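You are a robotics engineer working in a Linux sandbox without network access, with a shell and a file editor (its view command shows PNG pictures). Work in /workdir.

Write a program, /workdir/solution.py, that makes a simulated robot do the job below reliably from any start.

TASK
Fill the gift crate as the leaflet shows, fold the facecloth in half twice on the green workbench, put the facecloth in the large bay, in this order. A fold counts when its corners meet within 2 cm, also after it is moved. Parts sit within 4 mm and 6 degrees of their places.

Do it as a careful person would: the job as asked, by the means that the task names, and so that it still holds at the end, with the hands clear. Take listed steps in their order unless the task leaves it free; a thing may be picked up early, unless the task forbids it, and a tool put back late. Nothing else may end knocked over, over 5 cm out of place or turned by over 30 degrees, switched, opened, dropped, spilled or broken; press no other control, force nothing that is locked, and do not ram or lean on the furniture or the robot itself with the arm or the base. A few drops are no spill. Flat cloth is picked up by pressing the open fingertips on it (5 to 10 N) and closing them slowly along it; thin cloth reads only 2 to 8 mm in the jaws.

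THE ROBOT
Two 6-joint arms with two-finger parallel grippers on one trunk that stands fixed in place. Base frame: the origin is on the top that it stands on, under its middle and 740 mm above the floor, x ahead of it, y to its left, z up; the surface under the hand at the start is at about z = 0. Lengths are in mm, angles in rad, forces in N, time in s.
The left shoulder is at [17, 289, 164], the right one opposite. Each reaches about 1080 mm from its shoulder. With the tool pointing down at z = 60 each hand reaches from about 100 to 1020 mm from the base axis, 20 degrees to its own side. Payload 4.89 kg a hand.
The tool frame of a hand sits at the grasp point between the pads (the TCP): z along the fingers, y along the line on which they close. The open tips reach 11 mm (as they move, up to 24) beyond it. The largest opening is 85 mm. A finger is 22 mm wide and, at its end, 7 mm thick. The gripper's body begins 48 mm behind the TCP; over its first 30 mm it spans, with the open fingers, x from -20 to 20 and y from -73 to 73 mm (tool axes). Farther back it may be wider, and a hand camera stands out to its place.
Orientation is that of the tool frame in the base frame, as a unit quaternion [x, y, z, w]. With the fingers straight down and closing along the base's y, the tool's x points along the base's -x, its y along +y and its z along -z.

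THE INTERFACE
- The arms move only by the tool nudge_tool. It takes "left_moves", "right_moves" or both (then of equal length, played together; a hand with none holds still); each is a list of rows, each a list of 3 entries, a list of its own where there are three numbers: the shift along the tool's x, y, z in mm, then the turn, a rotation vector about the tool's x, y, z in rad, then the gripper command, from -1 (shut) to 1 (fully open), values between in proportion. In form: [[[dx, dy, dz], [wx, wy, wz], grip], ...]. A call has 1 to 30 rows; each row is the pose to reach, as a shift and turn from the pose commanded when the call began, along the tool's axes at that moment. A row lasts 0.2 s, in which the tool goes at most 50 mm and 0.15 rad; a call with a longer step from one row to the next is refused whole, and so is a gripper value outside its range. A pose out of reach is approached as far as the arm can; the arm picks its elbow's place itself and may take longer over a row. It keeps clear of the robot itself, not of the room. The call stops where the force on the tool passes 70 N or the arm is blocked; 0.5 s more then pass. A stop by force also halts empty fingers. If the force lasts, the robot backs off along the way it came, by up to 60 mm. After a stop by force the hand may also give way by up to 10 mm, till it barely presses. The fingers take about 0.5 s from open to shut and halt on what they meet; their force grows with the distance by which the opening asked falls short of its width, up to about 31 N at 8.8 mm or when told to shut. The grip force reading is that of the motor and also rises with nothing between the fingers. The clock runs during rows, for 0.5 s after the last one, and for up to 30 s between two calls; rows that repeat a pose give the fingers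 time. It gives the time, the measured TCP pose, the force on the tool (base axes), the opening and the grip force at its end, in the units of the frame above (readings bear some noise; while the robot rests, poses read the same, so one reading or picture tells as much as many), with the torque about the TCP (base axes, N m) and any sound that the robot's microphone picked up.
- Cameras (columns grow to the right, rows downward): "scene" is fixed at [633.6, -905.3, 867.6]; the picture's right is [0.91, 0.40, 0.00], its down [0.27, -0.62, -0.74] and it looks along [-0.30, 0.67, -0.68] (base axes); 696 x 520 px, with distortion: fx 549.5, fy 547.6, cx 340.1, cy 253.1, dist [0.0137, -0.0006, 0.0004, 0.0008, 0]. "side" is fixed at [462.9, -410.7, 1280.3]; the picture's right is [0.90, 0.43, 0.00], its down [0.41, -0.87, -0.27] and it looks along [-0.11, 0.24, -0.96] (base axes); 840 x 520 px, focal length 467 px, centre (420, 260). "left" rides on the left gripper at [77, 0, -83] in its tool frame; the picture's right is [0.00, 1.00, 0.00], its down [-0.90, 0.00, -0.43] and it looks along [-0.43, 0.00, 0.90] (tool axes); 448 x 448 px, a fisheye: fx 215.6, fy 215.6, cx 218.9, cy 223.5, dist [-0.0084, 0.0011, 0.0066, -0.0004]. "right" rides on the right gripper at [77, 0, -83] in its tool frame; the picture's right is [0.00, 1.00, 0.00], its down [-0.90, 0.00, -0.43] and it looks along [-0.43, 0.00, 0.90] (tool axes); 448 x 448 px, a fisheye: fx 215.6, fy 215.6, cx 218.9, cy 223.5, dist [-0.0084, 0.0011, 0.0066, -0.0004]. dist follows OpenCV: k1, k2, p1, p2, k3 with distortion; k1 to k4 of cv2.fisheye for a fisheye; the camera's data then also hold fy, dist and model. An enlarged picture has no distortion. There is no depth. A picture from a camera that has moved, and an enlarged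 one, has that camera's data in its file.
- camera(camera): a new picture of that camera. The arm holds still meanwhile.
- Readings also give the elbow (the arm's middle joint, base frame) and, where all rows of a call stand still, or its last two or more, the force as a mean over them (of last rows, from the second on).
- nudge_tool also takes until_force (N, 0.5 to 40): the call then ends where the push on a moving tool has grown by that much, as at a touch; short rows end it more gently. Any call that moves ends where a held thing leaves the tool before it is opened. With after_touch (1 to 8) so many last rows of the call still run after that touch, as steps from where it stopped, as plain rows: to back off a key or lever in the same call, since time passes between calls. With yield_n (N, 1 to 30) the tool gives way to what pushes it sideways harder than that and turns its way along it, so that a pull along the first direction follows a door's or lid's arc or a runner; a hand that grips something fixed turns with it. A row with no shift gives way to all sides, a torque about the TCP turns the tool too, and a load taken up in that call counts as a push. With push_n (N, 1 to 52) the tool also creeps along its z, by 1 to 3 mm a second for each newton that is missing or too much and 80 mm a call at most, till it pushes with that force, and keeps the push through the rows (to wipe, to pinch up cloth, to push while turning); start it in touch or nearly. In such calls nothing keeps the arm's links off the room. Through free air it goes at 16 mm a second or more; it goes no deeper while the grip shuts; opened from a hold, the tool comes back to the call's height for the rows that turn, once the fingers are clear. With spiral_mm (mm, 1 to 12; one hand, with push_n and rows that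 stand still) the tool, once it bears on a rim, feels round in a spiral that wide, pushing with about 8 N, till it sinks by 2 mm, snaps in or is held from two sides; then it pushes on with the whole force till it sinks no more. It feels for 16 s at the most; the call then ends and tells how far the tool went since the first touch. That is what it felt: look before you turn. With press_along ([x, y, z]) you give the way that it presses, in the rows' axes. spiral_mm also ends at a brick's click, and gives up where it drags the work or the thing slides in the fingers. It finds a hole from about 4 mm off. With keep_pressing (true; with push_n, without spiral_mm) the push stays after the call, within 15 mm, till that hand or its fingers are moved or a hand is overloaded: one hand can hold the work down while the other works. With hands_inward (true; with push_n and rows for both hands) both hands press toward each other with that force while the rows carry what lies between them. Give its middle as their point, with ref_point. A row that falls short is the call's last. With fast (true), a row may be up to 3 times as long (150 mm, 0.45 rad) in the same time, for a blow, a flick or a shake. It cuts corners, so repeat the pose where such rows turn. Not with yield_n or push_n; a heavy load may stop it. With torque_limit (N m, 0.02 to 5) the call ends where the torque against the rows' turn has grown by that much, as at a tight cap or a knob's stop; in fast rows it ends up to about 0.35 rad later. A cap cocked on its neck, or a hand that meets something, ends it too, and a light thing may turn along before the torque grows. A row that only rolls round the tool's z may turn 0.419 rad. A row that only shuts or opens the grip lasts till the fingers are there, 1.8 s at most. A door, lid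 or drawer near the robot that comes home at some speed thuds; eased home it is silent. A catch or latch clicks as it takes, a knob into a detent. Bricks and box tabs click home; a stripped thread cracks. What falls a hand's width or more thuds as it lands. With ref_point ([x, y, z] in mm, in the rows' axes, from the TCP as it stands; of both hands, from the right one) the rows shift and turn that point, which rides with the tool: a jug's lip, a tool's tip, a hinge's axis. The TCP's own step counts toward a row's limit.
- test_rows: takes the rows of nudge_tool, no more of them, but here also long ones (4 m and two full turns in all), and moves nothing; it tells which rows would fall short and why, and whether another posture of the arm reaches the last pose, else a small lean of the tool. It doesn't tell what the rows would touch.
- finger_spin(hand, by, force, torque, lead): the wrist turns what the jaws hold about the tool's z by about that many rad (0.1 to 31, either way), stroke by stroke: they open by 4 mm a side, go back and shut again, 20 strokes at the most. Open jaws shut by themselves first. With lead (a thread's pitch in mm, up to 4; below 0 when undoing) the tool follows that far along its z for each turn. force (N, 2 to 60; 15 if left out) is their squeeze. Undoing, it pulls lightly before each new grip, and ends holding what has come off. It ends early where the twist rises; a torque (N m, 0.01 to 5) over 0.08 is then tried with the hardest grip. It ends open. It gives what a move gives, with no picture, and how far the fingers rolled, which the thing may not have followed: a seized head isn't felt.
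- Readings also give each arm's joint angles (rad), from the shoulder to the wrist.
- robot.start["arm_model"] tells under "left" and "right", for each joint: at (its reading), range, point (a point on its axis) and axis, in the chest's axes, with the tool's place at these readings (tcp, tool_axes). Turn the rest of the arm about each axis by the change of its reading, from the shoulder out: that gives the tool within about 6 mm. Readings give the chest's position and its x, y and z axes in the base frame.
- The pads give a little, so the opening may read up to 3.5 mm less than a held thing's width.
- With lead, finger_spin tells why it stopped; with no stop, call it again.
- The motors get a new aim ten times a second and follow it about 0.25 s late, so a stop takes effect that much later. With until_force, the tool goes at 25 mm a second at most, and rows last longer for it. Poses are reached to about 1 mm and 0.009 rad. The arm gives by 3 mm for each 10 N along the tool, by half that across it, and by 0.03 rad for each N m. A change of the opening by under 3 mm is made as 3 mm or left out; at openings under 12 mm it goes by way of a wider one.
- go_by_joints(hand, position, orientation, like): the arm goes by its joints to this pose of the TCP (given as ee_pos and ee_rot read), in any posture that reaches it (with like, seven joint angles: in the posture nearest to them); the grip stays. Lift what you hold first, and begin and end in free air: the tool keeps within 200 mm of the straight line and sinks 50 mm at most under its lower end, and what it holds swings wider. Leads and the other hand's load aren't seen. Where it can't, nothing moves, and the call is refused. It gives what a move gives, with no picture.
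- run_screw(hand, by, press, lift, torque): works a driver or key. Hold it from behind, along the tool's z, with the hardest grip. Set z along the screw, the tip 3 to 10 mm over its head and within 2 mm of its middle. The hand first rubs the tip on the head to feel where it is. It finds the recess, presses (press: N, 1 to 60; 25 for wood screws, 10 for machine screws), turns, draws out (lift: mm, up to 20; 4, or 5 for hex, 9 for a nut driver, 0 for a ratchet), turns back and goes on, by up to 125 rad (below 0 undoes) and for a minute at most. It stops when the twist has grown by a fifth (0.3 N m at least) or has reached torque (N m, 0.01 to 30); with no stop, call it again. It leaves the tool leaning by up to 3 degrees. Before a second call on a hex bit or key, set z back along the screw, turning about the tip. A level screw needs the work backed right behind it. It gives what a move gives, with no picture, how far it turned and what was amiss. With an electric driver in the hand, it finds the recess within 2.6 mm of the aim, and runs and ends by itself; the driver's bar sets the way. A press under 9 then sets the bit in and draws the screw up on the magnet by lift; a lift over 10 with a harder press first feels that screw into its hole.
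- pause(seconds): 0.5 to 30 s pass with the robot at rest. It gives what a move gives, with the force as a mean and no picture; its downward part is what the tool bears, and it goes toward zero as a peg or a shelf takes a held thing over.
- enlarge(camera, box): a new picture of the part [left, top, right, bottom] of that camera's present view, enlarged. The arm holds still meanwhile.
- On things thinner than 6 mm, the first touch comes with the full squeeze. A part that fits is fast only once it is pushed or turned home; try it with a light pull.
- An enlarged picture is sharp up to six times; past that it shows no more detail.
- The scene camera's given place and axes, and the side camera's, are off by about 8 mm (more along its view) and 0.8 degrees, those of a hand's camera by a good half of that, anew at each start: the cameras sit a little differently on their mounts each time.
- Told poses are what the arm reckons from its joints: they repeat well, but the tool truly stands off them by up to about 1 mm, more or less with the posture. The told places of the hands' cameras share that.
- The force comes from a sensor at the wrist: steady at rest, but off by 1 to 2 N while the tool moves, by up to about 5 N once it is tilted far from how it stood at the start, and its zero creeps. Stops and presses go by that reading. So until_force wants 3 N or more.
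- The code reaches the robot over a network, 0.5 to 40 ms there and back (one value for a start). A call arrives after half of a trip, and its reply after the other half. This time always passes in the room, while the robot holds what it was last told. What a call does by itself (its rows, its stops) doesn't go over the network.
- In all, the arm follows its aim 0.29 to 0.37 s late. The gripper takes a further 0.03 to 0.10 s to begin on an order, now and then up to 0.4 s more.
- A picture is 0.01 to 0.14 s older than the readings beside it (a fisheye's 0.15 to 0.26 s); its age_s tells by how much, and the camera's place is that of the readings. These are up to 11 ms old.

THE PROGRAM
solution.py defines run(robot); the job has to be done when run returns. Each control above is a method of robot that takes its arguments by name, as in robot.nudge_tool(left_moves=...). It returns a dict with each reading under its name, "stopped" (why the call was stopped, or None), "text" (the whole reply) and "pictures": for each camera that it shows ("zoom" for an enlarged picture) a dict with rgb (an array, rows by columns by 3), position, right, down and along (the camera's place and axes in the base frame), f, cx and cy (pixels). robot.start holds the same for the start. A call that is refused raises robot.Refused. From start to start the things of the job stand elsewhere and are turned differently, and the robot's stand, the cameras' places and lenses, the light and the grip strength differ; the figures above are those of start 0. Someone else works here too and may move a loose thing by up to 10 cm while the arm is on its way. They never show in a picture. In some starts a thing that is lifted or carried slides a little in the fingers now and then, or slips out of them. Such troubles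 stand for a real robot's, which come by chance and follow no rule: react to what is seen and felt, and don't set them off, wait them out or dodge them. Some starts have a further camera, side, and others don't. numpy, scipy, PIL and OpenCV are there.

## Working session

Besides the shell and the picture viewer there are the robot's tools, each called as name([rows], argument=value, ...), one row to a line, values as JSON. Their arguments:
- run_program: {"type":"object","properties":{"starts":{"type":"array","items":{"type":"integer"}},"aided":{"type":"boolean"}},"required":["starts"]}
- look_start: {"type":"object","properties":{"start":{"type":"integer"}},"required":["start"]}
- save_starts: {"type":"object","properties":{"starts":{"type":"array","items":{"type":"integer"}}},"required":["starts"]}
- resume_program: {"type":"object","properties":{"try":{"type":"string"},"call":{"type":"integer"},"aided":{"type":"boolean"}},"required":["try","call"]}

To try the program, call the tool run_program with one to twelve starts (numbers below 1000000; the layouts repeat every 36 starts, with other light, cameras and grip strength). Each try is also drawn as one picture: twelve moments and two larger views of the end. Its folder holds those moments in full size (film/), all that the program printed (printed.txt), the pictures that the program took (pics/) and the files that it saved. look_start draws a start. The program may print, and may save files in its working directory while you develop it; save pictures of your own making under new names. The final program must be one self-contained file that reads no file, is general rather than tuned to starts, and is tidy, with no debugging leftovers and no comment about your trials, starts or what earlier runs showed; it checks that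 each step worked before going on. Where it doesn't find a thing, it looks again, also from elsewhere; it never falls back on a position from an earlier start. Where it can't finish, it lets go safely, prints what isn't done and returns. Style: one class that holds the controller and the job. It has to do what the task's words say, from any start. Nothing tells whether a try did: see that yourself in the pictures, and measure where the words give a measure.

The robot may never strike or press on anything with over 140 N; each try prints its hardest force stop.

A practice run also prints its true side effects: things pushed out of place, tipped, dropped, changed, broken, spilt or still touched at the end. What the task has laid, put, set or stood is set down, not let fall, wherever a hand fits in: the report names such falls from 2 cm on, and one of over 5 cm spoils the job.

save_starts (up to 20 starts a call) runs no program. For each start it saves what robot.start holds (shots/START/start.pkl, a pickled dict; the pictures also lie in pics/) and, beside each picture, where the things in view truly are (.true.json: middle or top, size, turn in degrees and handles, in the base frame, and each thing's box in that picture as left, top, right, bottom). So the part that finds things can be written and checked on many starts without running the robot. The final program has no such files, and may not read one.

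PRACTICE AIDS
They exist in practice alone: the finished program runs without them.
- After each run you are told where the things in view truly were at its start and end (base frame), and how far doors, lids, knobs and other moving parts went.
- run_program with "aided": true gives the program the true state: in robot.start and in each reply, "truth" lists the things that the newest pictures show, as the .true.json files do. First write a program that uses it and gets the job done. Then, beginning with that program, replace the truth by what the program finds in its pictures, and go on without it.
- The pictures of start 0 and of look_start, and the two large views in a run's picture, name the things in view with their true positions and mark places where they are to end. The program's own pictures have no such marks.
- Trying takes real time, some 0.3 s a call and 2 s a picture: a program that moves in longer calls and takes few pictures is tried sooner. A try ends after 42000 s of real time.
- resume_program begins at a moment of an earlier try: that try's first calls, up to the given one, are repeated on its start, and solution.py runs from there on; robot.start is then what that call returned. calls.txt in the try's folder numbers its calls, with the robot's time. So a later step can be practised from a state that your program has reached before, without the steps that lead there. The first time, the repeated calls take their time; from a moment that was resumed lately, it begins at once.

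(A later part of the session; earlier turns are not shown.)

```bash
cd /workdir && cat parts/40_cloth.py
```

```text
    # ------------------------------------------------------------------ seeing the cloth

    def find_cloth(self):
        """The middle of the cloth, searched for from one place after another."""
        for eye in ((480.0, 330.0), (560.0, 150.0), (420.0, 520.0), (520.0, -80.0)):
            self.travel("left", self.over("left", eye, 540.0, 0.0, 0.3), gap=FULL_GAP)
            view = self.look("left")
            self.widen_bench(view)
            for pixels in self.blobs(view, "pink", 7000.0, 150000.0):
                return self.on_level(view, pixels.mean(axis=0), 10.0) * [1.0, 1.0, 0.0]
        raise RuntimeError("the facecloth was not found")

    def cloth_outline(self, view, level):
        """The outline of the cloth on a level, anticlockwise in steps of 2 mm; None unless the view shows all of it."""
        pink = cv2.resize(self.shade(view, "pink"), None, fx=2, fy=2, interpolation=cv2.INTER_LINEAR) > 0.5
        contours = cv2.findContours(cv2.morphologyEx(pink.astype(np.uint8), cv2.MORPH_OPEN, np.ones((3, 3))),
                                    cv2.RETR_EXTERNAL, cv2.CHAIN_APPROX_NONE)[0]
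        if not contours:
            return None
        outline = self.on_level(view, (max(contours, key=cv2.contourArea)[:, 0] - 0.5) / 2, level)
        area = cv2.contourArea(outline[:, :2].astype(np.float32), True)
        if abs(area) < 7000.0 or not self.visible(view, outline).all():
            return None
        outline = ndimage.gaussian_filter1d(outline[::int(np.sign(area))], 1.5, axis=0, mode="wrap") * [1.0, 1.0, 0.0]
        closed = np.r_[outline, outline[:1]]
        run = np.r_[0.0, np.cumsum(np.linalg.norm(np.diff(closed, axis=0), axis=1))]
        return np.stack([np.interp(np.arange(0.0, run[-1], 2.0), run, column) for column in closed.T], axis=1)

    def see_cloth(self, half=230.0, level=4.0):
        """Look at the cloth from above and give its outline."""
        for _ in range(4):
            middle = self.find_cloth() if self.cloth is None else self.cloth
            eyes = [middle + [x, 0.0, z] for z in (500.0, 440.0) for x in (0.0, -60.0, 60.0, -120.0)]
            views = self.look_from("left", eyes, self.patch(middle, half, half), 0.0)
            outline = self.cloth_outline(views[0], level) if views else None
            self.cloth = None if outline is None else (outline.min(axis=0) + outline.max(axis=0)) / 2
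            if outline is not None and np.linalg.norm(self.cloth - middle) < 70.0:
                return outline
            half = 270.0
        raise RuntimeError("the facecloth cannot be made out")

    def tip(self, outline, index):
        """An outline at one of its places: the lines to both sides, and how much it looks like a corner of the cloth."""
        sides, crookedness = {}, 0.0
        for sense in (1, -1):
            points = outline[(index + sense * np.arange(3, 24)) % len(outline)]
            way = np.linalg.svd(points - points.mean(axis=0), full_matrices=False)[2][0]
            sides[sense] = way * np.sign(way @ (points[-1] - points[0]))
            crookedness += np.std(points @ np.cross(UP, way))
        angle = (self.bearing(sides[-1]) - self.bearing(sides[1])) % (2 * np.pi)
        return {"index": index, "point": outline[index], "sides": sides, "angle": angle,
                "merit": -abs(angle - np.pi / 2) - 0.3 * crookedness}

    @staticmethod
    def inner_angles(outline):
        angles = 0.0
        for steps in (6, 14):
            ahead, behind = np.roll(outline, -steps, axis=0) - outline, np.roll(outline, steps, axis=0) - outline
            angles = angles + (np.arctan2(behind[:, 1], behind[:, 0]) - np.arctan2(ahead[:, 1], ahead[:, 0])) % (2 * np.pi) / 2
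        return angles

    def cloth_tips(self, outline):
        """The pointed places of an outline, the likeliest corner first."""
        angles = self.inner_angles(outline)
        indices = np.flatnonzero((angles == ndimage.minimum_filter1d(angles, 21, mode="wrap")) & (angles < 2.45))
        return sorted((self.tip(outline, index) for index in indices), key=lambda tip: -tip["merit"])

    def neighbours(self, outline):
        """Pairs of places that may be the two ends of one edge, the likeliest first; the outline runs from the one to the other.

        A hem that lies free is as long as the cloth is wide, and has no notch where other folds come over it.
        """
        tips, pairs, notches = self.cloth_tips(outline), [], np.maximum(self.inner_angles(outline) - np.pi - 0.2, 0.0)
        ends = list(itertools.permutations(tips, 2))
        ends += [(tip, self.tip(outline, (tip["index"] + sense * 125) % len(outline)))[::sense] for tip in tips[:2] for sense in (1, -1)]
        for first, second in ends:
            steps = np.arange(1 + (second["index"] - first["index"]) % len(outline))
            if 130.0 < np.linalg.norm(second["point"] - first["point"]) < CLOTH_SIDE + 25.0:
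                worse, better = sorted((first["merit"], second["merit"]))
                pairs.append((0.7 * worse + 1.5 * better - abs(2.0 * len(steps) - CLOTH_SIDE) / 70.0
                              - 2.0 * notches[(first["index"] + steps) % len(outline)].max(), first, second))
        return [pair[1:] for pair in sorted(pairs, key=lambda pair: -pair[0])]

    @staticmethod
    def rectangle(outline):
        """The places where an outline comes nearest to the corners of its bounding rectangle, and how well it fills them."""
        points = outline[:, :2].astype(np.float32)
        frame = cv2.minAreaRect(points)
        indices = np.sort(cdist(cv2.boxPoints(frame), points).argmin(axis=1))
        return indices, cv2.contourArea(points) / np.prod(frame[1])

    # ------------------------------------------------------------------ handling the cloth with both hands

    def pinch_place(self, tip, sense):
        """Where the fingers pinch near a tip, and the way along the held edge, which leaves the tip in this sense."""
        along = tip["sides"][sense]
        inward = self.turn(UP * sense * np.arctan2(PINCH_INSET, PINCH_ASIDE) * min(tip["angle"] / (np.pi / 2), 1.0)) @ along
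        return tip["point"] + np.hypot(PINCH_ASIDE, PINCH_INSET) * inward, along

    def pinch_pose(self, hand, place, along, lean, flip=0):
        """The pose with the shut fingertips at a place, closing across a way."""
        return self.unwound(hand, self.backed(self.at(place, None, self.bearing(along) + flip * np.pi, lean), self.tip_reach(0.0)))

    def leans(self, hand, place, along):
        """The leans that a hand may take, the least first: on the bench only such as keep its fingertips level."""
        ways = [along, -along] + [place - self.base(hand)] * bool(place[2] > 50.0)
        return [np.zeros(2)] + [self.lean_to(way, angle) for angle in (0.15, 0.3, 0.45, 0.6) for way in ways]

    def stance(self, places, flips):
        """Poses of the hands for these places and ways, leant as little as will do; None if no lean helps."""
        options = []
        for hand, (place, along, *tilt) in places.items():
            poses = [self.pinch_pose(hand, place, along, lean + sum(tilt), flips[hand]) for lean in self.leans(hand, place, along)]
            options.append([pose for pose in poses if self.clearance(hand, pose, PINCH_GAP) > 5.0])
            if not options[-1]:
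                return None
        for poses in sorted(itertools.product(*options), key=lambda poses: sum(pose[3:5] @ pose[3:5] for pose in poses)):
            if len(poses) < 2 or self.arms_apart(dict(zip(places, poses)), PINCH_GAP) > 32.0:
                return dict(zip(places, poses))
        return None

    def stances(self, stations, flips):
        """The stances at a row of stations; None unless they and the ways between them are clear."""
        found = []
        for places in stations:
            found.append(self.stance(places, flips))
            if found[-1] is None:
                return None
        for before, after in zip(found, found[1:]):
            for share in (0.25, 0.5, 0.75):
                poses = {hand: pose + share * (self.near(after[hand], pose) - pose) for hand, pose in before.items()}
                if (min(self.clearance(hand, pose, PINCH_GAP) for hand, pose in poses.items()) < 2.0
                        or (len(poses) > 1 and self.arms_apart(poses, PINCH_GAP) < 24.0)):
                    return None
        return found

    def station(self, width, ahead, height):
        """The places and ways of both hands in the lane, so far apart and so far along it."""
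        middle, across, along = self.lane
        place = middle + ahead * along + height * UP
        return {"left": (place + width * across, -across), "right": (place, across)}

    def stance_room(self, places, lean):
        poses = {hand: self.pinch_pose(hand, *places[hand], self.lean_to(places[hand][1], lean * (hand == "right"))) for hand in HANDS}
        return min(self.arms_apart(poses, PINCH_GAP), *(self.clearance(hand, poses[hand], PINCH_GAP) + 25.0 for hand in HANDS))

    def choose_lane(self):
        """The line of the right hand beside which the spread cloth lies free and within reach of both hands."""
        crate, width, best = self.things["crate"]["place"], CLOTH_SIDE - 2 * PINCH_ASIDE, (-np.inf, None)
        others = np.r_[self.obstacles["crate"][::3], self.obstacles["leaflet"][:29], self.rings([(0.0, 110.0)]) + self.base("left")]
        for x, y, angle in itertools.product(np.arange(400.0, 560.0, 20.0), np.arange(170.0, 340.0, 20.0), (0.0, -0.2, -0.4, -0.6)):
            self.lane = (np.array([x, crate[1] + y, 0.0]), self.heading(angle + np.pi / 2), self.heading(angle))
            middle, axes = self.lane[0] + width / 2 * self.lane[1], self.turn(UP * angle)
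            room = min(self.bench_room(middle + self.patch(0.0, CLOTH_SIDE / 2, CLOTH_SIDE / 2) @ axes.T),
                       np.abs((others - middle) @ axes)[:, :2].max(axis=1).min() - CLOTH_SIDE / 2, 35.0) + 20.0
            far = np.linalg.norm((self.lane[0] - self.base("right"))[:2]) / 25.0
            for ahead, height in ((-170.0, 240.0), (125.0, 0.0), (-125.0, 0.0), (-125.0, 90.0), (175.0, 290.0), (-175.0, 290.0)):
                if room - far > best[0]:
                    room = min(room, max(self.stance_room(self.station(width, ahead, height), lean) - 15.0 * lean for lean in (0.0, 0.2, 0.45)))
            best = max(best, (room - far, self.lane), key=lambda option: option[0])
        self.lane = best[1]

    def plan_lead(self, stations):
        """Stances for a row of stations, with the hands turned whichever way round leans them least."""
        plans = [self.stances(stations, dict(zip(stations[0], flips))) for flips in itertools.product((0, 1), repeat=len(stations[0]))]
        return min(filter(None, plans), default=None,
                   key=lambda stances: sum(np.linalg.norm(pose[3:5]) for stance in stances for pose in stance.values()))

    def lead(self, stances, step=22.0):
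        paths = {hand: [self.pose(hand)] for hand in stances[0]}
        for stance, (hand, path) in itertools.product(stances, paths.items()):
            path.append(self.near(stance[hand], path[-1]))
        if not self.drive({hand: path[1:] for hand, path in paths.items()}, step=step):
            raise RuntimeError(f"the arms were stopped: {self.now['stopped']}")

    def touch(self, low, high, gap):
        """Bring the open fingertips down on the cloth."""
        for hand in high:
            self.travel(hand, high[hand], gap=gap)
        self.lead([{hand: self.shifted(pose, UP * 24.0) for hand, pose in low.items()}], 30.0)
        for hand, pose in low.items():
            self.move(hand, self.near(self.shifted(pose, -UP * 12.0), self.pose(hand)), step=4.0, until_force=4.0)

    def pinch(self, low, high, gap, push=7.0):
        """Press the open fingertips on the cloth and shut them slowly."""
        self.touch(low, high, gap)
        self.set_gap(list(low), 0.0, rows=5, push_n=push)

    def holds_cloth(self, hands):
        return all(self.opening(hand) > 1.0 for hand in hands)

    def release(self, hands, gap):
        self.set_gap(hands, gap + 8.0, rows=4)
        self.lead([{hand: self.shifted(self.pose(hand), UP * rise) for hand in hands} for rise in (30.0, 110.0)], 25.0)

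    def stand_by(self):
        """Take the right arm out of the view of the cloth."""
        self.park("right")

    def spread(self, outline):
        """Lift the cloth by what seems an edge, pull that straight, and draw the cloth down in the lane."""
        length = CLOTH_SIDE - PINCH_INSET - PINCH_GAP / 2
        path = [(CLOTH_SIDE / 2 + 25.0, length + 50.0), (CLOTH_SIDE / 2 + 20.0, length - 5.0), (-50.0, 30.0), (CLOTH_SIDE / 2 - length, 8.0)]
        for first, second in self.neighbours(outline)[:4]:
            places = (self.pinch_place(first, 1), self.pinch_place(second, -1))
            width = np.linalg.norm(places[0][0] - places[1][0])
            sense = 1 if (places[1][0] - places[0][0]) @ self.lane[1] > 0.0 else -1
            grips = dict(zip(HANDS[::-sense], places))
            start = [{hand: (grips[hand][0] + UP * height, grips[hand][1]) for hand in HANDS} for height in (0.0, 90.0)]
            stances = self.plan_lead(start + [self.station(width, -sense * ahead, height) for ahead, height in path])
            if stances:
                break
        else:
            raise RuntimeError("the hands cannot both reach the facecloth")
        self.pinch(*stances[:2], PINCH_GAP)
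        self.lead(stances[1:3])
        pose = self.pose("left")
        self.move("left", self.shifted(pose, (380.0 - width) * self.lane[1]), step=5.0, until_force=4.0)
        wider = self.pose("left")[:3] - pose[:3] - 6.0 * self.lane[1]
        self.lead([dict(stance, left=self.shifted(stance["left"], wider)) for stance in stances[2:]])
        self.release(HANDS, PINCH_GAP)
        self.stand_by()
        self.cloth = self.lane[0] + CLOTH_SIDE * 0.4 * self.lane[1]
        return width + wider @ self.lane[1]

    def corner_near(self, view, guess, outward):
        """The outermost point of the cloth in a level direction, near a guess; None if no corner is seen there."""
        span = np.arange(-55.0, 56.0)
        points = guess + np.stack(np.broadcast_arrays(span[:, None], span[None, :], 4.0), axis=-1)
        pink = ndimage.binary_opening(self.sample(self.shade(view, "pink"), self.project(view, points)) > 0.5, np.ones((3, 3)))
        if not 0.02 < pink.mean() < 0.75:
            return None
        corner = points[pink][np.argsort(points[pink] @ outward)[-8:]].mean(axis=0) * [1.0, 1.0, 0.0]
        return corner if np.abs(corner - guess).max() < 50.0 and self.visible(view, corner + self.patch(0.0, 8.0, 8.0)).all() else None

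    def edge(self, corners):
        """The edge from one corner to the next, as its middle and heading; ahead of it, to its left, lies the cloth."""
        return np.r_[(corners[0][:2] + corners[1][:2]) / 2, self.bearing(corners[1] - corners[0])]

    def edge_station(self, offsets, edge, ahead, height, tilt=0.0):
        """The places of hands at these offsets along an edge, so far ahead of it and above it, with the fingertips swung ahead by the tilt."""
        along, forward = self.heading(edge[2]), self.heading(edge[2] + np.pi / 2)
        middle = np.r_[edge[:2], height] + ahead * forward
        return {hand: (middle + offset * along, -np.copysign(1.0, offset) * along, self.lean_to(forward, tilt)) for hand, offset in offsets.items()}

    def plan_path(self, offsets, path):
        stances = self.plan_lead([self.edge_station(offsets, *station) for station in path])
        if stances is None:
            raise RuntimeError("the hands cannot reach the facecloth")
        return stances

    def blend(self, first, second, share):
        return first + share * (np.r_[second[:2], self.wrap(second[2], first[2])] - first)

    def scoop(self, low, high, edge, gap=40.0, push=7.0):
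        """Take an edge by its faces: the inner fingertip holds the cloth down while the outer one turns the edge up against it."""
        forward = self.heading(edge[2] + np.pi / 2)
        inward = {hand: np.sign(self.axes(pose)[:, 1] @ forward) * np.array([0.0, gap / 2, 0.0]) for hand, pose in low.items()}
        opened = [{hand: self.shifted(pose, -self.axes(pose) @ inward[hand]) for hand, pose in stance.items()} for stance in (low, high)]
        self.touch(*opened, gap)
        moves = {hand + "_moves": [] for hand in low}
        for share, hand in itertools.product(np.arange(1, 13) / 8, low):
            self.gap[hand] = gap * float(np.clip(1.125 - share, 0.0, 1.0))
            moves[hand + "_moves"].append(self.row(hand, min(share, 1.0) * inward[hand]))
        self.call("nudge_tool", **moves, push_n=push)

    def lay_down(self, stances, way, gap=34.0):
        """Set a held edge down, open the fingers and draw them off in the way that the edge is to fall."""
        self.lead(stances, 12.0)
        self.set_gap(list(stances[0]), gap, rows=3)
        self.lead([{hand: self.shifted(self.pose(hand), out * way + rise * UP) for hand in stances[0]} for out, rise in ((22.0, 14.0), (26.0, 90.0))], 16.0)

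    def first_fold(self, corners, reach=24.0, tilt=0.0, flap=22.0, level=13.0):
        """Lift the cloth by the edge between two corners, lay its far half down and bring the edge back over that."""
        length, hanging = np.linalg.norm(corners[1] - corners[0]), CLOTH_SIDE - reach
        middle, back, along = self.lane
        start, hem = self.edge(corners), np.r_[(middle - FOLD_ASIDE * back)[:2], self.bearing(along)]
        path = [(start, reach, 0.0, tilt), (start, reach, 90.0), (self.blend(start, hem, 0.5), 10.0, 200.0), (hem, -40.0, hanging + 15.0),
                (hem, 100.0, hanging - 38.0), (hem, 145.0, hanging - 95.0), (hem, 150.0, hanging - 145.0),
                (hem, 105.0, 88.0), (hem, flap + 25.0, level + 40.0, 0.15), (hem, flap, level, 0.3)]
        stances = self.plan_path({"left": FOLD_ASIDE - length / 2, "right": length / 2 - FOLD_ASIDE}, path)
        self.scoop(*stances[:2], start)
        self.lead(stances[1:2])
        self.lead(stances[2:4])
        self.lead(stances[4:8], 16.0)
        planned = np.r_[hem[:2], 0.0]
        guesses = [planned + sign * length / 2 * along for sign in (-1, 1)]
        ends = [self.corner_near(self.look(hand, guess, 60.0), guess, sign * along - back) for hand, guess, sign in zip(HANDS, guesses, (-1, 1))]
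        self.report(guesses, ends)
        if all(end is not None for end in ends):
            swing = self.wrap(self.bearing(ends[1] - ends[0]) - hem[2])
            stances = [{hand: self.at(np.mean(ends, axis=0) + self.turn(UP * swing) @ (pose[:3] - planned), None, pose[5] + swing, pose[3:5])
                        for hand, pose in stance.items()} for stance in stances]
        self.lay_down(stances[8:], -back)
        self.stand_by()
        self.cloth = planned + CLOTH_SIDE / 4 * back

    def second_fold(self, corners, reach=28.0, tilt=0.12, flap=24.0, level=24.0):
        """Take the strip by the end between its first two corners and lead that in an arc onto the other end."""
        start, end = self.edge(corners), self.edge(corners[:1:-1])
        length, half = np.linalg.norm(end[:2] - start[:2]), np.linalg.norm(corners[1] - corners[0]) / 2 - FOLD_ASIDE
        path = [(start, reach, 0.0, tilt), (start, reach, 70.0, tilt), (start, reach + 20.0, 45.0, tilt)]
        path += [(self.blend(start, end, ahead / length), 0.0, height, tilt) for ahead, height, tilt in ((90.0, 88.0, 0.0), (150.0, 108.0, 0.0), (210.0, 92.0, 0.0))]
        path += [(end, -flap - 20.0, level + 34.0), (end, -flap, level)]
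        stances = self.plan_path({"left": half, "right": -half}, path)
        self.scoop(*stances[:2], start)
        self.lead(stances[2:4], 16.0)
        self.lead(stances[4:7], 16.0)
        self.lay_down(stances[7:], self.heading(end[2] + np.pi / 2))
        self.stand_by()
        self.cloth = np.r_[self.blend(start, end, 0.75)[:2], 0.0]

    def put_away(self, corners, reach=38.0, tilt=0.15):
        """Lift the folded cloth by the crease between its first two corners and draw it down into the large bay."""
        crate, start = self.things["crate"], self.edge(corners)
        end = np.r_[self.placed(crate, [27.0, 95.0, 0.0])[:2], self.bearing(-crate["axes"][:, 0])]
        hanging = CLOTH_SIDE / 2 - reach + 15.0
        path = [(start, reach, 0.0, tilt), (start, reach, 80.0, tilt), (start, reach + 10.0, 70.0, tilt), (start, reach + 40.0, hanging + 70.0),
                (self.blend(start, end, 0.5), 110.0, hanging + 90.0), (end, 180.0, hanging + 70.0), (end, 180.0, hanging + 8.0, 0.3), (end, 100.0, hanging - 24.0, 0.5),
                (end, reach + 20.0, 60.0, 0.5), (end, reach, CRATE_FLOOR + 23.0, 0.4)]
        stances = self.plan_path({"left": 0.0}, path)
        self.scoop(*stances[:2], start, 56.0)
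        self.lead(stances[2:3], 16.0)
        self.lead(stances[3:7], 16.0)
        self.lead(stances[7:8], 12.0)
        self.lead(stances[8:9], 12.0)
        self.lay_down(stances[9:], crate["axes"][:, 1] * 0.5, 44.0)
        self.cloth = self.placed(crate, [27.0, 20.0, 0.0])
```

```bash
cd /workdir && cat parts/20_camera.py parts/30_scene.py parts/90_job.py exp/debug.py exp/c6.py exp/c7.py exp/e1.py tools/build.sh tools/cl.sh tools/last.sh tools/res.py
```

```text
    # ------------------------------------------------------------------ cameras

    def lens_in_tool(self, hand):
        """The told place and axes of a hand's camera in its tool frame."""
        place, axes = self.tool(hand)
        view = self.as_view(self.start["pictures"][hand], hand)
        return axes.T @ (view["place"] - place), axes.T @ view["axes"]

    @staticmethod
    def as_view(picture, camera):
        axes = Rotation.from_matrix(np.array([picture["right"], picture["down"], picture["along"]]).T).as_matrix()
        return {"rgb": np.asarray(picture["rgb"]), "camera": camera, "axes": axes,
                "place": np.array(picture["position"], float), "model": picture.get("model"),
                "f": np.array([picture["f"], picture.get("fy", picture["f"])]),
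                "middle": np.array([picture["cx"], picture["cy"]]) - 0.5, "dist": picture.get("dist")}

    def eye(self, view):
        """Place and axes of a view's camera, with what is known of its mount's error."""
        mount = self.mount.get(view["camera"], np.zeros(6))
        return view["place"] + view["axes"] @ mount[:3], view["axes"] @ self.turn(mount[3:])

    def project(self, view, points):
        """Pixels of points; those behind the camera come to lie far outside the picture."""
        place, axes = self.eye(view)
        local = (np.asarray(points, float) - place) @ axes
        depth = np.maximum(local[..., 2:], 1e-3)
        flat = local[..., :2] / depth
        if view["model"] == "fisheye":
            radius = np.maximum(np.linalg.norm(flat, axis=-1, keepdims=True), 1e-9)
            angle = np.arctan(radius)
            flat = flat / radius * angle * np.polyval([*view["dist"][::-1], 1.0], angle**2)
        return np.clip(view["middle"] + view["f"] * flat, -1e4, 1e4)

    def rays(self, view, pixels):
        flat = (np.asarray(pixels, float) - view["middle"]) / view["f"]
        if view["model"] == "fisheye":
            radius = np.maximum(np.linalg.norm(flat, axis=-1, keepdims=True), 1e-9)
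            angle = radius / np.polyval([*view["dist"][::-1], 1.0], radius**2)
            flat = flat / radius * np.tan(np.minimum(angle, 1.5))
        return np.concatenate([flat, np.ones_like(flat[..., :1])], axis=-1) @ self.eye(view)[1].T

    def on_level(self, view, pixels, z):
        """Where the rays of these pixels meet the level z."""
        place, rays = self.eye(view)[0], self.rays(view, pixels)
        return place + rays * ((z - place[2]) / np.minimum(rays[..., 2:], -1e-3))

    @staticmethod
    def sample(image, pixels, outside=0.0):
        """Bilinear values of an image at any array of pixels."""
        flat = np.asarray(pixels, np.float32).reshape(-1, 2)
        padded = np.zeros((-(-len(flat) // 1024) * 1024, 2), np.float32)
        padded[:len(flat)] = flat
        values = cv2.remap(image, padded.reshape(-1, 1024, 2), None, cv2.INTER_LINEAR, borderValue=(outside,) * 4)
        return values.reshape((-1,) + image.shape[2:])[:len(flat)].reshape(np.shape(pixels)[:-1] + image.shape[2:])

    def look(self, hand, points=None, margin=0.0):
        """A picture of a hand's camera: the whole view, or enlarged to these points and a margin round them."""
        if points is None:
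            view = self.as_view(self.call("camera", camera=hand)["pictures"][hand], hand)
        else:
            view = self.as_view(self.call("enlarge", camera=hand, box=self.box_round(hand, points, margin))
                                ["pictures"]["zoom"], hand)
        view["tool"], view["gap"] = self.tool(hand), self.opening(hand)
        return view

    def lens_view(self, hand, place, axes):
        """What is known of a hand camera's view, were the tool to stand there."""
        return dict(self.as_view(self.start["pictures"][hand], hand), place=place + axes @ self.lens[hand][0],
                    axes=axes @ self.lens[hand][1], tool=(place, axes), gap=self.gap[hand])

    def box_round(self, hand, points, margin):
        lens = self.lens_view(hand, *self.tool(hand))
        place, axes = self.eye(lens)
        around = np.atleast_2d(points)[:, None, :] + margin * np.r_[np.eye(3), -np.eye(3)]
        local = (around.reshape(-1, 3) - place) @ axes
        flat = local[:, :2] / np.maximum(local[:, 2:], 1.0)
        half = np.clip(np.ptp(flat, axis=0).max() / 2, 0.14, 1.1)
        middle = np.clip((flat.min(axis=0) + flat.max(axis=0)) / 2, half - [1.3, 1.5], [1.3, 1.5] - half)
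        corners = np.array([[*(middle + half * np.array(signs)), 1.0] for signs in itertools.product((-1, 1), repeat=2)])
        pixels = self.project(lens, place + corners @ axes.T)
        box = [pixels[:2, 0].max(), pixels[::2, 1].max(), pixels[2:, 0].min(), pixels[1::2, 1].min()]
        return [int(np.clip(round(value), 0, lens["rgb"].shape[0])) for value in box]

    def over(self, hand, point, height, yaw=0.0, pitch=0.0):
        """The pose with the camera this high over a point; a pitch turns the camera towards straight down."""
        pose = self.at(point, height, yaw, self.lean_to(-self.heading(yaw), pitch))
        return self.shifted(pose, -self.axes(pose) @ self.lens[hand][0])

    def vantage(self, hand, eyes, points, yaws=None, beside=()):
        """A pose with the camera at one of the eyes that sees the points and keeps clear, also of these poses of the other arm."""
        points, best = np.atleast_2d(points), (-np.inf, None)
        for rank, eye in enumerate(np.asarray(eyes, float)):
            sight = self.unit(points.mean(axis=0) - eye)
            lean = self.lean_to(sight, np.arccos(-sight[2])) if yaws is None else (0.0, 0.0)
            for yaw in np.arange(0.0, 2 * np.pi, np.pi / 4) if yaws is None else yaws:
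                pose = self.at(eye, None, yaw, lean)
                pose = self.unwound(hand, self.shifted(pose, -self.axes(pose) @ self.lens[hand][0]))
                room = self.clearance(hand, pose)
                if room > 5.0:
                    room = min([room] + [self.arms_apart({hand: pose, self.other(hand): other}) - 20.0 for other in beside])
                    seen = self.visible(self.lens_view(hand, pose[:3], self.axes(pose)), points).mean()
                    merit = min(room, 35.0) + 80.0 * seen - 2.0 * abs(pose[5] - self.pose(hand)[5]) - abs(self.twist(hand, pose)) - 3.0 * rank
                    if room > 5.0 and merit > best[0]:
                        best = (merit, pose)
        return best[1]

    def look_from(self, hand, eyes, points, margin, yaws=None):
        """An enlarged view of points from one of the eyes, as a list: empty if the hand can't get to any."""
        pose = self.vantage(hand, eyes, points, yaws)
        if pose is None:
            return []
        try:
            self.travel(hand, pose, gap=FULL_GAP)
        except RuntimeError:
            return []
        return [self.look(hand, points, margin)]

    # ------------------------------------------------------------------ knowing the scene

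    def surface(self, kind):
        """Points all over a thing, in its own frame."""
        def grid(*spans):
            return np.array(list(itertools.product(*spans)))

        if kind == "crate":
            points = grid(np.linspace(-1.0, 1.0, 43), np.linspace(-1.0, 1.0, 44), (10.0, 25.0, CRATE_RIM)) * [*CRATE_HALF[:2], 1.0]
            return points[np.any(np.abs(points[:, :2]) > np.array(CRATE_HALF[:2]) - 7.0, axis=1)]
        if kind == "leaflet":
            return np.array([[x, y, z] for x, z in np.linspace(*LEAFLET_FACE, 21) for y in np.linspace(-LEAFLET_HALF, LEAFLET_HALF, 29)])
        if kind in DIVIDERS:
            length, thickness, height = DIVIDERS[kind]
            return grid(np.linspace(-length, length, int(length / 3)), (-thickness, thickness), np.linspace(-height, height, 5))
        radius, shoulder, neck, cap_radius, height = BOTTLES[kind]
        levels = np.linspace(0.0, height, 14)
        return self.rings(zip(levels - height / 2, np.interp(levels, (shoulder, neck), (radius, cap_radius))))[::2]

    def note(self, name, thing):
        """Remember where a thing is, or with None that it is there no more."""
        if thing is None:
            self.things.pop(name, None)
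            self.obstacles.pop(name, None)
            return
        self.things[name] = thing
        self.obstacles[name] = self.placed(thing, self.surface(thing["kind"]))
        if name == "crate":
            for step in self.seated:
                self.obstacles[step] = self.placed(self.goal(step), self.surface(step[0]))

    def goal(self, step, lift=0.0):
        """A part at its place in the crate, or so much above it."""
        kind, x, y, yaw = step
        half_height = DIVIDERS[kind][2] if kind in DIVIDERS else BOTTLES[kind][4] / 2
        crate = self.things["crate"]
        return self.thing(kind, self.placed(crate, [x, y, CRATE_FLOOR + half_height + lift]), crate["axes"] @ self.turn(UP * yaw))

    @staticmethod
    def patch(middle, half_x, half_y):
        return np.array([[x, y, 0.0] for x in (-half_x, 0.0, half_x) for y in (-half_y, 0.0, half_y)]) + middle

    def levelled(self, thing):
        """A crate or leaflet set flat on the bench."""
        return dict(thing, place=thing["place"] * [1.0, 1.0, 0.0], axes=self.turn(UP * self.bearing(thing["axes"][:, 0])))

    def rim(self):
        return self.placed(self.things["crate"], self.patch(UP * CRATE_RIM, *CRATE_HALF[:2]))

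    def widen_bench(self, view):
        """Add what a view shows of the green top to the known outline of the bench."""
        green = cv2.morphologyEx((self.shade(view, "bench") > 0.5).astype(np.uint8), cv2.MORPH_OPEN, np.ones((5, 5)))
        for contour in sorted(cv2.findContours(green, cv2.RETR_EXTERNAL, cv2.CHAIN_APPROX_SIMPLE)[0], key=cv2.contourArea)[-1:]:
            points = self.on_level(view, contour[:, 0], 0.0)[:, :2]
            points = np.r_[self.bench, points[np.abs(points).max(axis=1) < 900.0]].astype(np.float32)
            self.bench = cv2.convexHull(points)[:, 0]

    def bench_room(self, points):
        """How far the outermost of these points lies inside the edge of the bench."""
        return min(cv2.pointPolygonTest(self.bench, point[:2], True) for point in np.atleast_2d(points).tolist())

    def overview(self):
        """Find crate and leaflet from high above, from one place after another."""
        for hand, eye in (("left", (490.0, 120.0)), ("left", (600.0, -20.0)), ("right", (520.0, -250.0)), ("left", (450.0, 300.0))):
            pose = self.pose(hand)
            self.go(hand, self.at(pose, max(pose[2], 430.0), pose[5]))
            self.travel(hand, self.over(hand, eye, 540.0, 0.0, 0.3), gap=FULL_GAP)
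            view = self.look(hand)
            self.balance(view)
            self.widen_bench(view)
            for name, find in (("crate", self.find_crate), ("leaflet", self.find_leaflet)):
                if name not in self.things:
                    thing = find([view])
                    self.note(name, thing if thing["support"] > 0.45 else None)
            if "crate" in self.things and "leaflet" in self.things:
                return
        raise RuntimeError("the crate and the leaflet were not both found")

    def find_crate_again(self, hand):
        eyes = [self.things["crate"]["place"] + [30.0, y, 560.0] for y in (0.0, -80.0, 80.0)]
        for view in self.look_from(hand, eyes, self.rim(), 170.0):
            crate = self.find_crate([view])
            if crate["support"] > 0.45:
                self.note("crate", crate)
                return
        self.note("crate", None)
        self.overview()

    def calibrate(self, hand):
        """Find how a hand's camera truly sits, from views of the crate that all have to agree."""
        side = 1.0 if hand == "left" else -1.0
        for _ in range(3):
            views = []
            for x, y, z, yaw in ((-30.0, 150.0, 470.0, 0.2), (70.0, -110.0, 430.0, -1.4), (20.0, 0.0, 270.0, -2.9),
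                                 (10.0, 30.0, 260.0, -1.5), (0.0, 0.0, 265.0, 0.1), (10.0, 40.0, 330.0, 1.2)):
                eyes = [self.things["crate"]["place"] + [x + out, side * y, z + rise] for rise in (0.0, 50.0) for out in (0.0, 50.0)]
                views += self.look_from(hand, eyes, self.rim(), 25.0, [side * yaw, side * yaw * 0.8])
            self.mount[hand] = np.zeros(6)
            crate = self.fit(self.levelled(self.things["crate"]), views, 20.0, SLACK_LEVEL, calibrate=hand)
            if len(views) > 3 and min(self.fit(crate, [view], 1.5, SLACK_LEVEL)["support"] for view in views) > 0.5:
                self.note("crate", crate)
                return
            self.mount[hand] = np.zeros(6)
            self.find_crate_again(hand)
        raise RuntimeError(f"the {hand} camera could not be checked against the crate")

    def measure_leaflet(self, hand):
        for reach in (20.0, None):
            leaflet = self.things["leaflet"]
            eyes = [self.placed(leaflet, [x, y, 560.0]) for x in (260.0, 340.0) for y in (0.0, 100.0, -100.0)]
            views = self.look_from(hand, eyes, self.corners(leaflet), 25.0 if reach else 130.0)
            leaflet = self.fit(leaflet, views, reach, SLACK_COARSE) if reach or not views else self.find_leaflet(views)
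            if leaflet["support"] > 0.5:
                self.note("leaflet", self.levelled(self.fit(self.levelled(leaflet), views, 12.0, SLACK_LEVEL)))
                return

    def survey(self, everywhere=False):
        """Find the parts that are still loose: on the right of the crate, or all over the bench."""
        crate = self.things["crate"]["place"]
        right = self.patch([470.0, crate[1] - 330.0, 20.0], 290.0, 230.0)
        stations = [("right", right, (360.0, -60.0)), ("right", right, (610.0, 70.0)), ("right", right, (560.0, -130.0))]
        if everywhere:
            middle = self.patch([500.0, crate[1], 20.0], 260.0, 260.0)
            stations += [("right", right, (420.0, 90.0)), ("right", middle, (460.0, -100.0)), ("left", middle, (620.0, 30.0)),
                         ("left", middle, (450.0, 130.0))]
        views = []
        for hand, points, (x, y) in stations:
            eyes = [[x + out, points[4, 1] + y - aside, z] for z in (540.0, 480.0) for aside in (0.0, 80.0) for out in (0.0, -60.0)]
            views += self.look_from(hand, eyes, points, 20.0)
        for view in views:
            self.widen_bench(view)
        for name in self.loose():
            self.note(name, None)
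        wanted = [step[0] for step in STEPS if step not in self.seated]
        found = [self.find_bottle(kind, views) for kind in wanted if kind in BOTTLES]
        if any(kind in DIVIDERS for kind in wanted):
            found += [thing for thing in self.find_dividers(views)
                      if not any(self.inside(self.goal(step), thing["place"], 8.0) for step in self.seated)]
        for number, thing in enumerate(found):
            if thing and thing["kind"] in wanted:
                wanted.remove(thing["kind"])
                self.note(f"{thing['kind']} {number}", self.settled(thing, views, 8.0))
        if wanted and not everywhere:
            self.survey(everywhere=True)

    def loose(self, kind=None):
        return [name for name, thing in self.things.items()
                if name not in ("crate", "leaflet") and kind in (None, thing["kind"])]

    # ------------------------------------------------------------------ the job

    def prepare(self):
        """Set the cameras right and learn where everything is."""
        for hand in HANDS:
            self.balance(self.as_view(self.start["pictures"][hand], hand))
        self.right_arms()
        self.overview()
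        self.calibrate("left")
        self.measure_leaflet("left")
        self.park("left")
        self.calibrate("right")

    def fill_crate(self):
        self.survey()
        home = self.things["leaflet"]["place"]
        self.make_room(self.loose())
        for step in STEPS:
            self.fill(step)
        shift = (home - self.things["leaflet"]["place"]) * [1.0, 1.0, 0.0]
        if np.linalg.norm(shift) > 20.0:
            self.slide_leaflet(shift)


import pickle, builtins, traceback, time, functools
_f = open('log.txt', 'w') if __name__ != 'solution' else None
def fmt(x):
    if isinstance(x, (np.ndarray, float, np.floating)): return np.round(x, 2).tolist()
    if isinstance(x, dict) and 'place' in x and 'kind' in x:
        return '%s@%s z%s yaw%.1f sup%.2f' % (x['kind'], np.round(x['place'], 1).tolist(), np.round(x['axes'][:, 2], 3).tolist(), np.degrees(np.arctan2(x['axes'][1, 0], x['axes'][0, 0])), x['support'])
    if isinstance(x, (list, tuple)) and len(x) < 8: return [fmt(y) for y in x]
    if isinstance(x, (str, int, bool, type(None), np.bool_)): return x
    return '..'
def log(*a): builtins.print(*[fmt(x) for x in a], file=_f, flush=True)
def print(*a): log('PRINT', *[str(x) for x in a])
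class Dbg(Job):
    def __init__(s, robot):
        s.n = 0; s.calls = 0; s.truth = robot.start.get('truth'); s.tag = ''; s.depth = 0; s.stack = []
        super().__init__(robot)
        pickle.dump(robot.start, open('start.pkl', 'wb'))
    @classmethod
    def resume(cls, robot):
        import base64, zlib
        s = cls.__new__(cls); s.__dict__.update(pickle.loads(zlib.decompress(base64.b64decode(STATE))))
        s.robot = robot; s.n = 0; s.truth = robot.start.get('truth'); s.tag = ''; s.depth = 0; s.stack = []
        s.now.update(robot.start)
        return s
    def call(s, name, **a):
        r = super().call(name, **a); s.calls += 1
        if r.get('truth'): s.truth = r['truth']
        if r['stopped']: log('  ' * s.depth, 'STOP', s.calls, r['stopped'][r['stopped'].find(':') + 1:][:50], *[x for h in HANDS if h + '_moves' in a for x in (s.pose(h), r[h + '_force'])])
        for l in r['text'].split('\n'):
            if 'sound' in l or 'hear' in l or 'thud' in l: log('SOUND', s.calls, l)
        return r
    def th(s, name):
        T = (s.truth['things'] if isinstance(s.truth, dict) else s.truth) or []
        return [t for t in T if name in t['name']]
    def look(s, hand, points=None, margin=0.0):
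        v = super().look(hand, points, margin); s.n += 1
        v['id'] = s.n
        pickle.dump(dict(v, truth=s.truth, mount=dict(s.mount), gain=dict(s.gain), call=s.calls, tag=s.tag or '/'.join(s.stack), things=dict(s.things), held={h: s.held[h] and dict(s.held[h]) for h in HANDS}, seated=list(s.seated), now={k: x for k, x in s.now.items() if k not in ('pictures', 'truth')}), open('v%03d.pkl' % s.n, 'wb'))
        return v
    def note(s, name, thing):
        if thing and not (s.stack and s.stack[-1] in ('make_room', 'slide_leaflet')):
            T = sorted(s.th(thing['kind']), key=lambda t: np.linalg.norm(np.array(t['centre']) - thing['place']))[:1]
            log('  ' * s.depth, 'note v%d' % s.n, name, thing, *['TRUE %s yaw %s tilt %s' % (t['centre'], t.get('yaw'), t.get('tilt')) for t in T])
        super().note(name, thing)
    def note_carried(s, hand, thing):
        T = sorted(s.th(thing['kind']), key=lambda t: np.linalg.norm(np.array(t['centre']) - thing['place']))[:1]
        log('  ' * s.depth, 'carried v%d' % s.n, thing, 'moved', thing['place'] - s.carried(hand)['place'], 'gap', s.opening(hand), *['TRUE %s yaw %s tilt %s' % (t['centre'], t.get('yaw'), t.get('tilt')) for t in T])
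        super().note_carried(hand, thing)
    def set_gap(s, hands, gap, rows=1, **o):
        r = super().set_gap(hands, gap, rows, **o)
        if gap > 0 and getattr(s, 'snaps', 0): s.snap('open')
        if gap == 0: log('  ' * s.depth, 'shut', *[x for h in ([hands] if isinstance(hands, str) else hands) for x in (s.pose(h), s.opening(h), r[h + '_force'])])
        return r
    def show(s, h, *a): log(s.calls, s.now['time_s'], *a, h, s.pose(h), s.now[h + '_force'], s.opening(h), s.now[h + '_grip_force'])
    def save(s):
        pickle.dump({k: ({a: x for a, x in v.items() if a not in ('pictures', 'truth')} if k == 'now' else v) for k, v in s.__dict__.items() if k not in ('robot', 'start', 'n', 'calls', 'truth', 'tag', 'depth', 'stack')}, open('state%03d.pkl' % s.calls, 'wb'))
def traced(name):
    f = getattr(Job, name)
    def g(s, *a, **k):
        log('  ' * s.depth + '>', name, 'call', s.calls, 't', s.now['time_s'], *a, *([s.pose(a[0]), s.now[a[0] + '_torque']] if name in ('lower', 'rub') else [])); s.depth += 1; s.stack.append(name)
        if s.depth == 1: s.save()
        try:
            r = f(s, *a, **k)
            if r is not None: log('  ' * s.depth + '=', r)
            return r
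        finally: s.depth -= 1; s.stack.pop()
    setattr(Dbg, name, g)
for _n in 'overview calibrate measure_leaflet survey make_room slide_leaflet fill pick take hand_over seat lower rub withdraw in_place find_crate_again'.split():
    if hasattr(Job, _n): traced(_n)

class Cl(Dbg):
    k = 0
    def snap(s, tag, half=230):
        c = np.mean([s.tool(h)[0] for h in HANDS if h == 'left' or not s.parked(h)], axis=0); c[2] = max(c[2] - 110, 20); half = s.half
        v = s.as_view(s.scene, 'scene'); p = s.project(v, c); r = half * v['f'][0] / np.linalg.norm(c - v['place'])
        box = [int(max(p[0] - r, 0)), int(max(p[1] - r, 0)), int(min(p[0] + r, 695)), int(min(p[1] + r, 519))]
        r = s.call('enlarge', camera='scene', box=box); s.k += 1
        cv2.imwrite('snap%02d_%s.jpg' % (s.k, tag), np.asarray(r['pictures']['zoom']['rgb'])[:, :, ::-1]); s.cl('snap ' + tag)
    def cl(s, tag):
        for t in s.th('facecloth'): log('CLOTH', tag, 'v%d' % s.n, 'call', s.calls, 't', s.now['time_s'], str(np.array(t['own_corners']).astype(int).tolist()).replace(' ', ''), t['lies_open'], t['top_z'])
    def lead(s, stances, step=22.0):
        super().lead(stances, step); log('  lead', s.calls, *[x for h in stances[0] for x in (s.pose(h), s.now[h + '_force'], s.opening(h))])
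        if s.snaps and s.gap['left'] == 0: s.snap('lead')
    def see_cloth(s, *a, **k):
        o = super().see_cloth(*a, **k); s.cl('see'); s.save(); return o
    def report(s, *a): log('REPORT', *a); s.cl('report')
    snaps = False; half = 230
    def quad(s, o):
        idx, fill = s.rectangle(o); P = o[idx]; log('RECT', P[:, :2].round(), np.linalg.norm(P - np.roll(P, -1, 0), axis=1), fill); return P

def run(robot):
    s = Cl.resume(robot); s.snaps = True
    try:
        P = s.quad(s.see_cloth()); s.half = 200
        k = np.argmin([(P[i] + P[(i + 1) % 4]) @ s.lane[1] for i in range(4)]); P = np.roll(P, -k, 0)
        s.first_fold(P)
        P = s.quad(s.see_cloth()); s.half = 140
        k = np.argmax([(P[i] + P[(i + 1) % 4]) @ s.lane[2] for i in range(4)]); P = np.roll(P, -k, 0)
        s.second_fold(P)
        P = s.quad(s.see_cloth(130))
    except Exception: log(traceback.format_exc())
    log('END', s.calls, s.now['time_s'])

def run(robot):
    s = Cl.resume(robot); s.snaps = True
    try:
        P = s.quad(s.see_cloth(130, 15)); s.half = 120
        k = np.argmax([(P[i] + P[(i + 1) % 4]) @ s.lane[2] for i in range(4)]); P = np.roll(P, -k, 0)
        s.put_away(P)
        P = s.quad(s.see_cloth(130, 20))
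    except Exception: log(traceback.format_exc())
    log('END', s.calls, s.now['time_s'])

def run(robot):
    s = Dbg(robot)
    try:
        s.prepare(); log(s.mount['left'], s.mount['right'])
        s.fill_crate()
    except Exception:
        log(traceback.format_exc())
    log('END', s.calls, s.now['time_s'])
#!/bin/bash
# build.sh [experiment [state]]  -> solution.py
cd /workdir
if [ -n "$1" ]; then cat $(ls parts/*.py | grep -v 99_run) exp/debug.py ${2:+exp/state.py} exp/$1.py > solution.py; else cat parts/*.py > solution.py; fi
python3 -m py_compile solution.py && wc -l solution.py; date
#!/bin/bash
# cl.sh run  -> terse cloth log
grep -E "${2:-CLOTH|shut|WIDTH|RECT|LANE|Error|END|REPORT|PRINT|SOUND}" /workdir/runs/$1/log.txt | sed 's/\.0\b//g; s/, /,/g' | cut -c1-${3:-170}
#!/bin/bash
# last.sh range cols size [pattern]
cd /workdir; R=$(ls runs | tail -1); echo $R; tools/cl.sh $R "$4"; cd tools; rm -f ../view/a.png; python3 sn.py ${2:-5} ${3:-300} $R$1
# res.py run statecall [resumecall]  -> exp/state.py
import sys,pickle,zlib,base64,os,numpy as np
sys.path.insert(0,'/workdir/tools')
from truth import start
run='/workdir/runs/'+sys.argv[1]; st=pickle.load(open(run+'/state%03d.pkl'%int(sys.argv[2]),'rb'))
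s0=pickle.load(open(run+'/start.pkl','rb')) if os.path.exists(run+'/start.pkl') else start(int(run.split('start')[1].split('_')[0]))
st['start']={'arm_model':s0['arm_model'],'pictures':{h:dict(s0['pictures'][h],rgb=np.zeros((448,448,3),np.uint8)) for h in ('left','right')}}
st['calls']=int(sys.argv[-1])
open('/workdir/exp/state.py','w').write('\nSTATE = %r\n'%base64.b64encode(zlib.compress(pickle.dumps(st))).decode())
```

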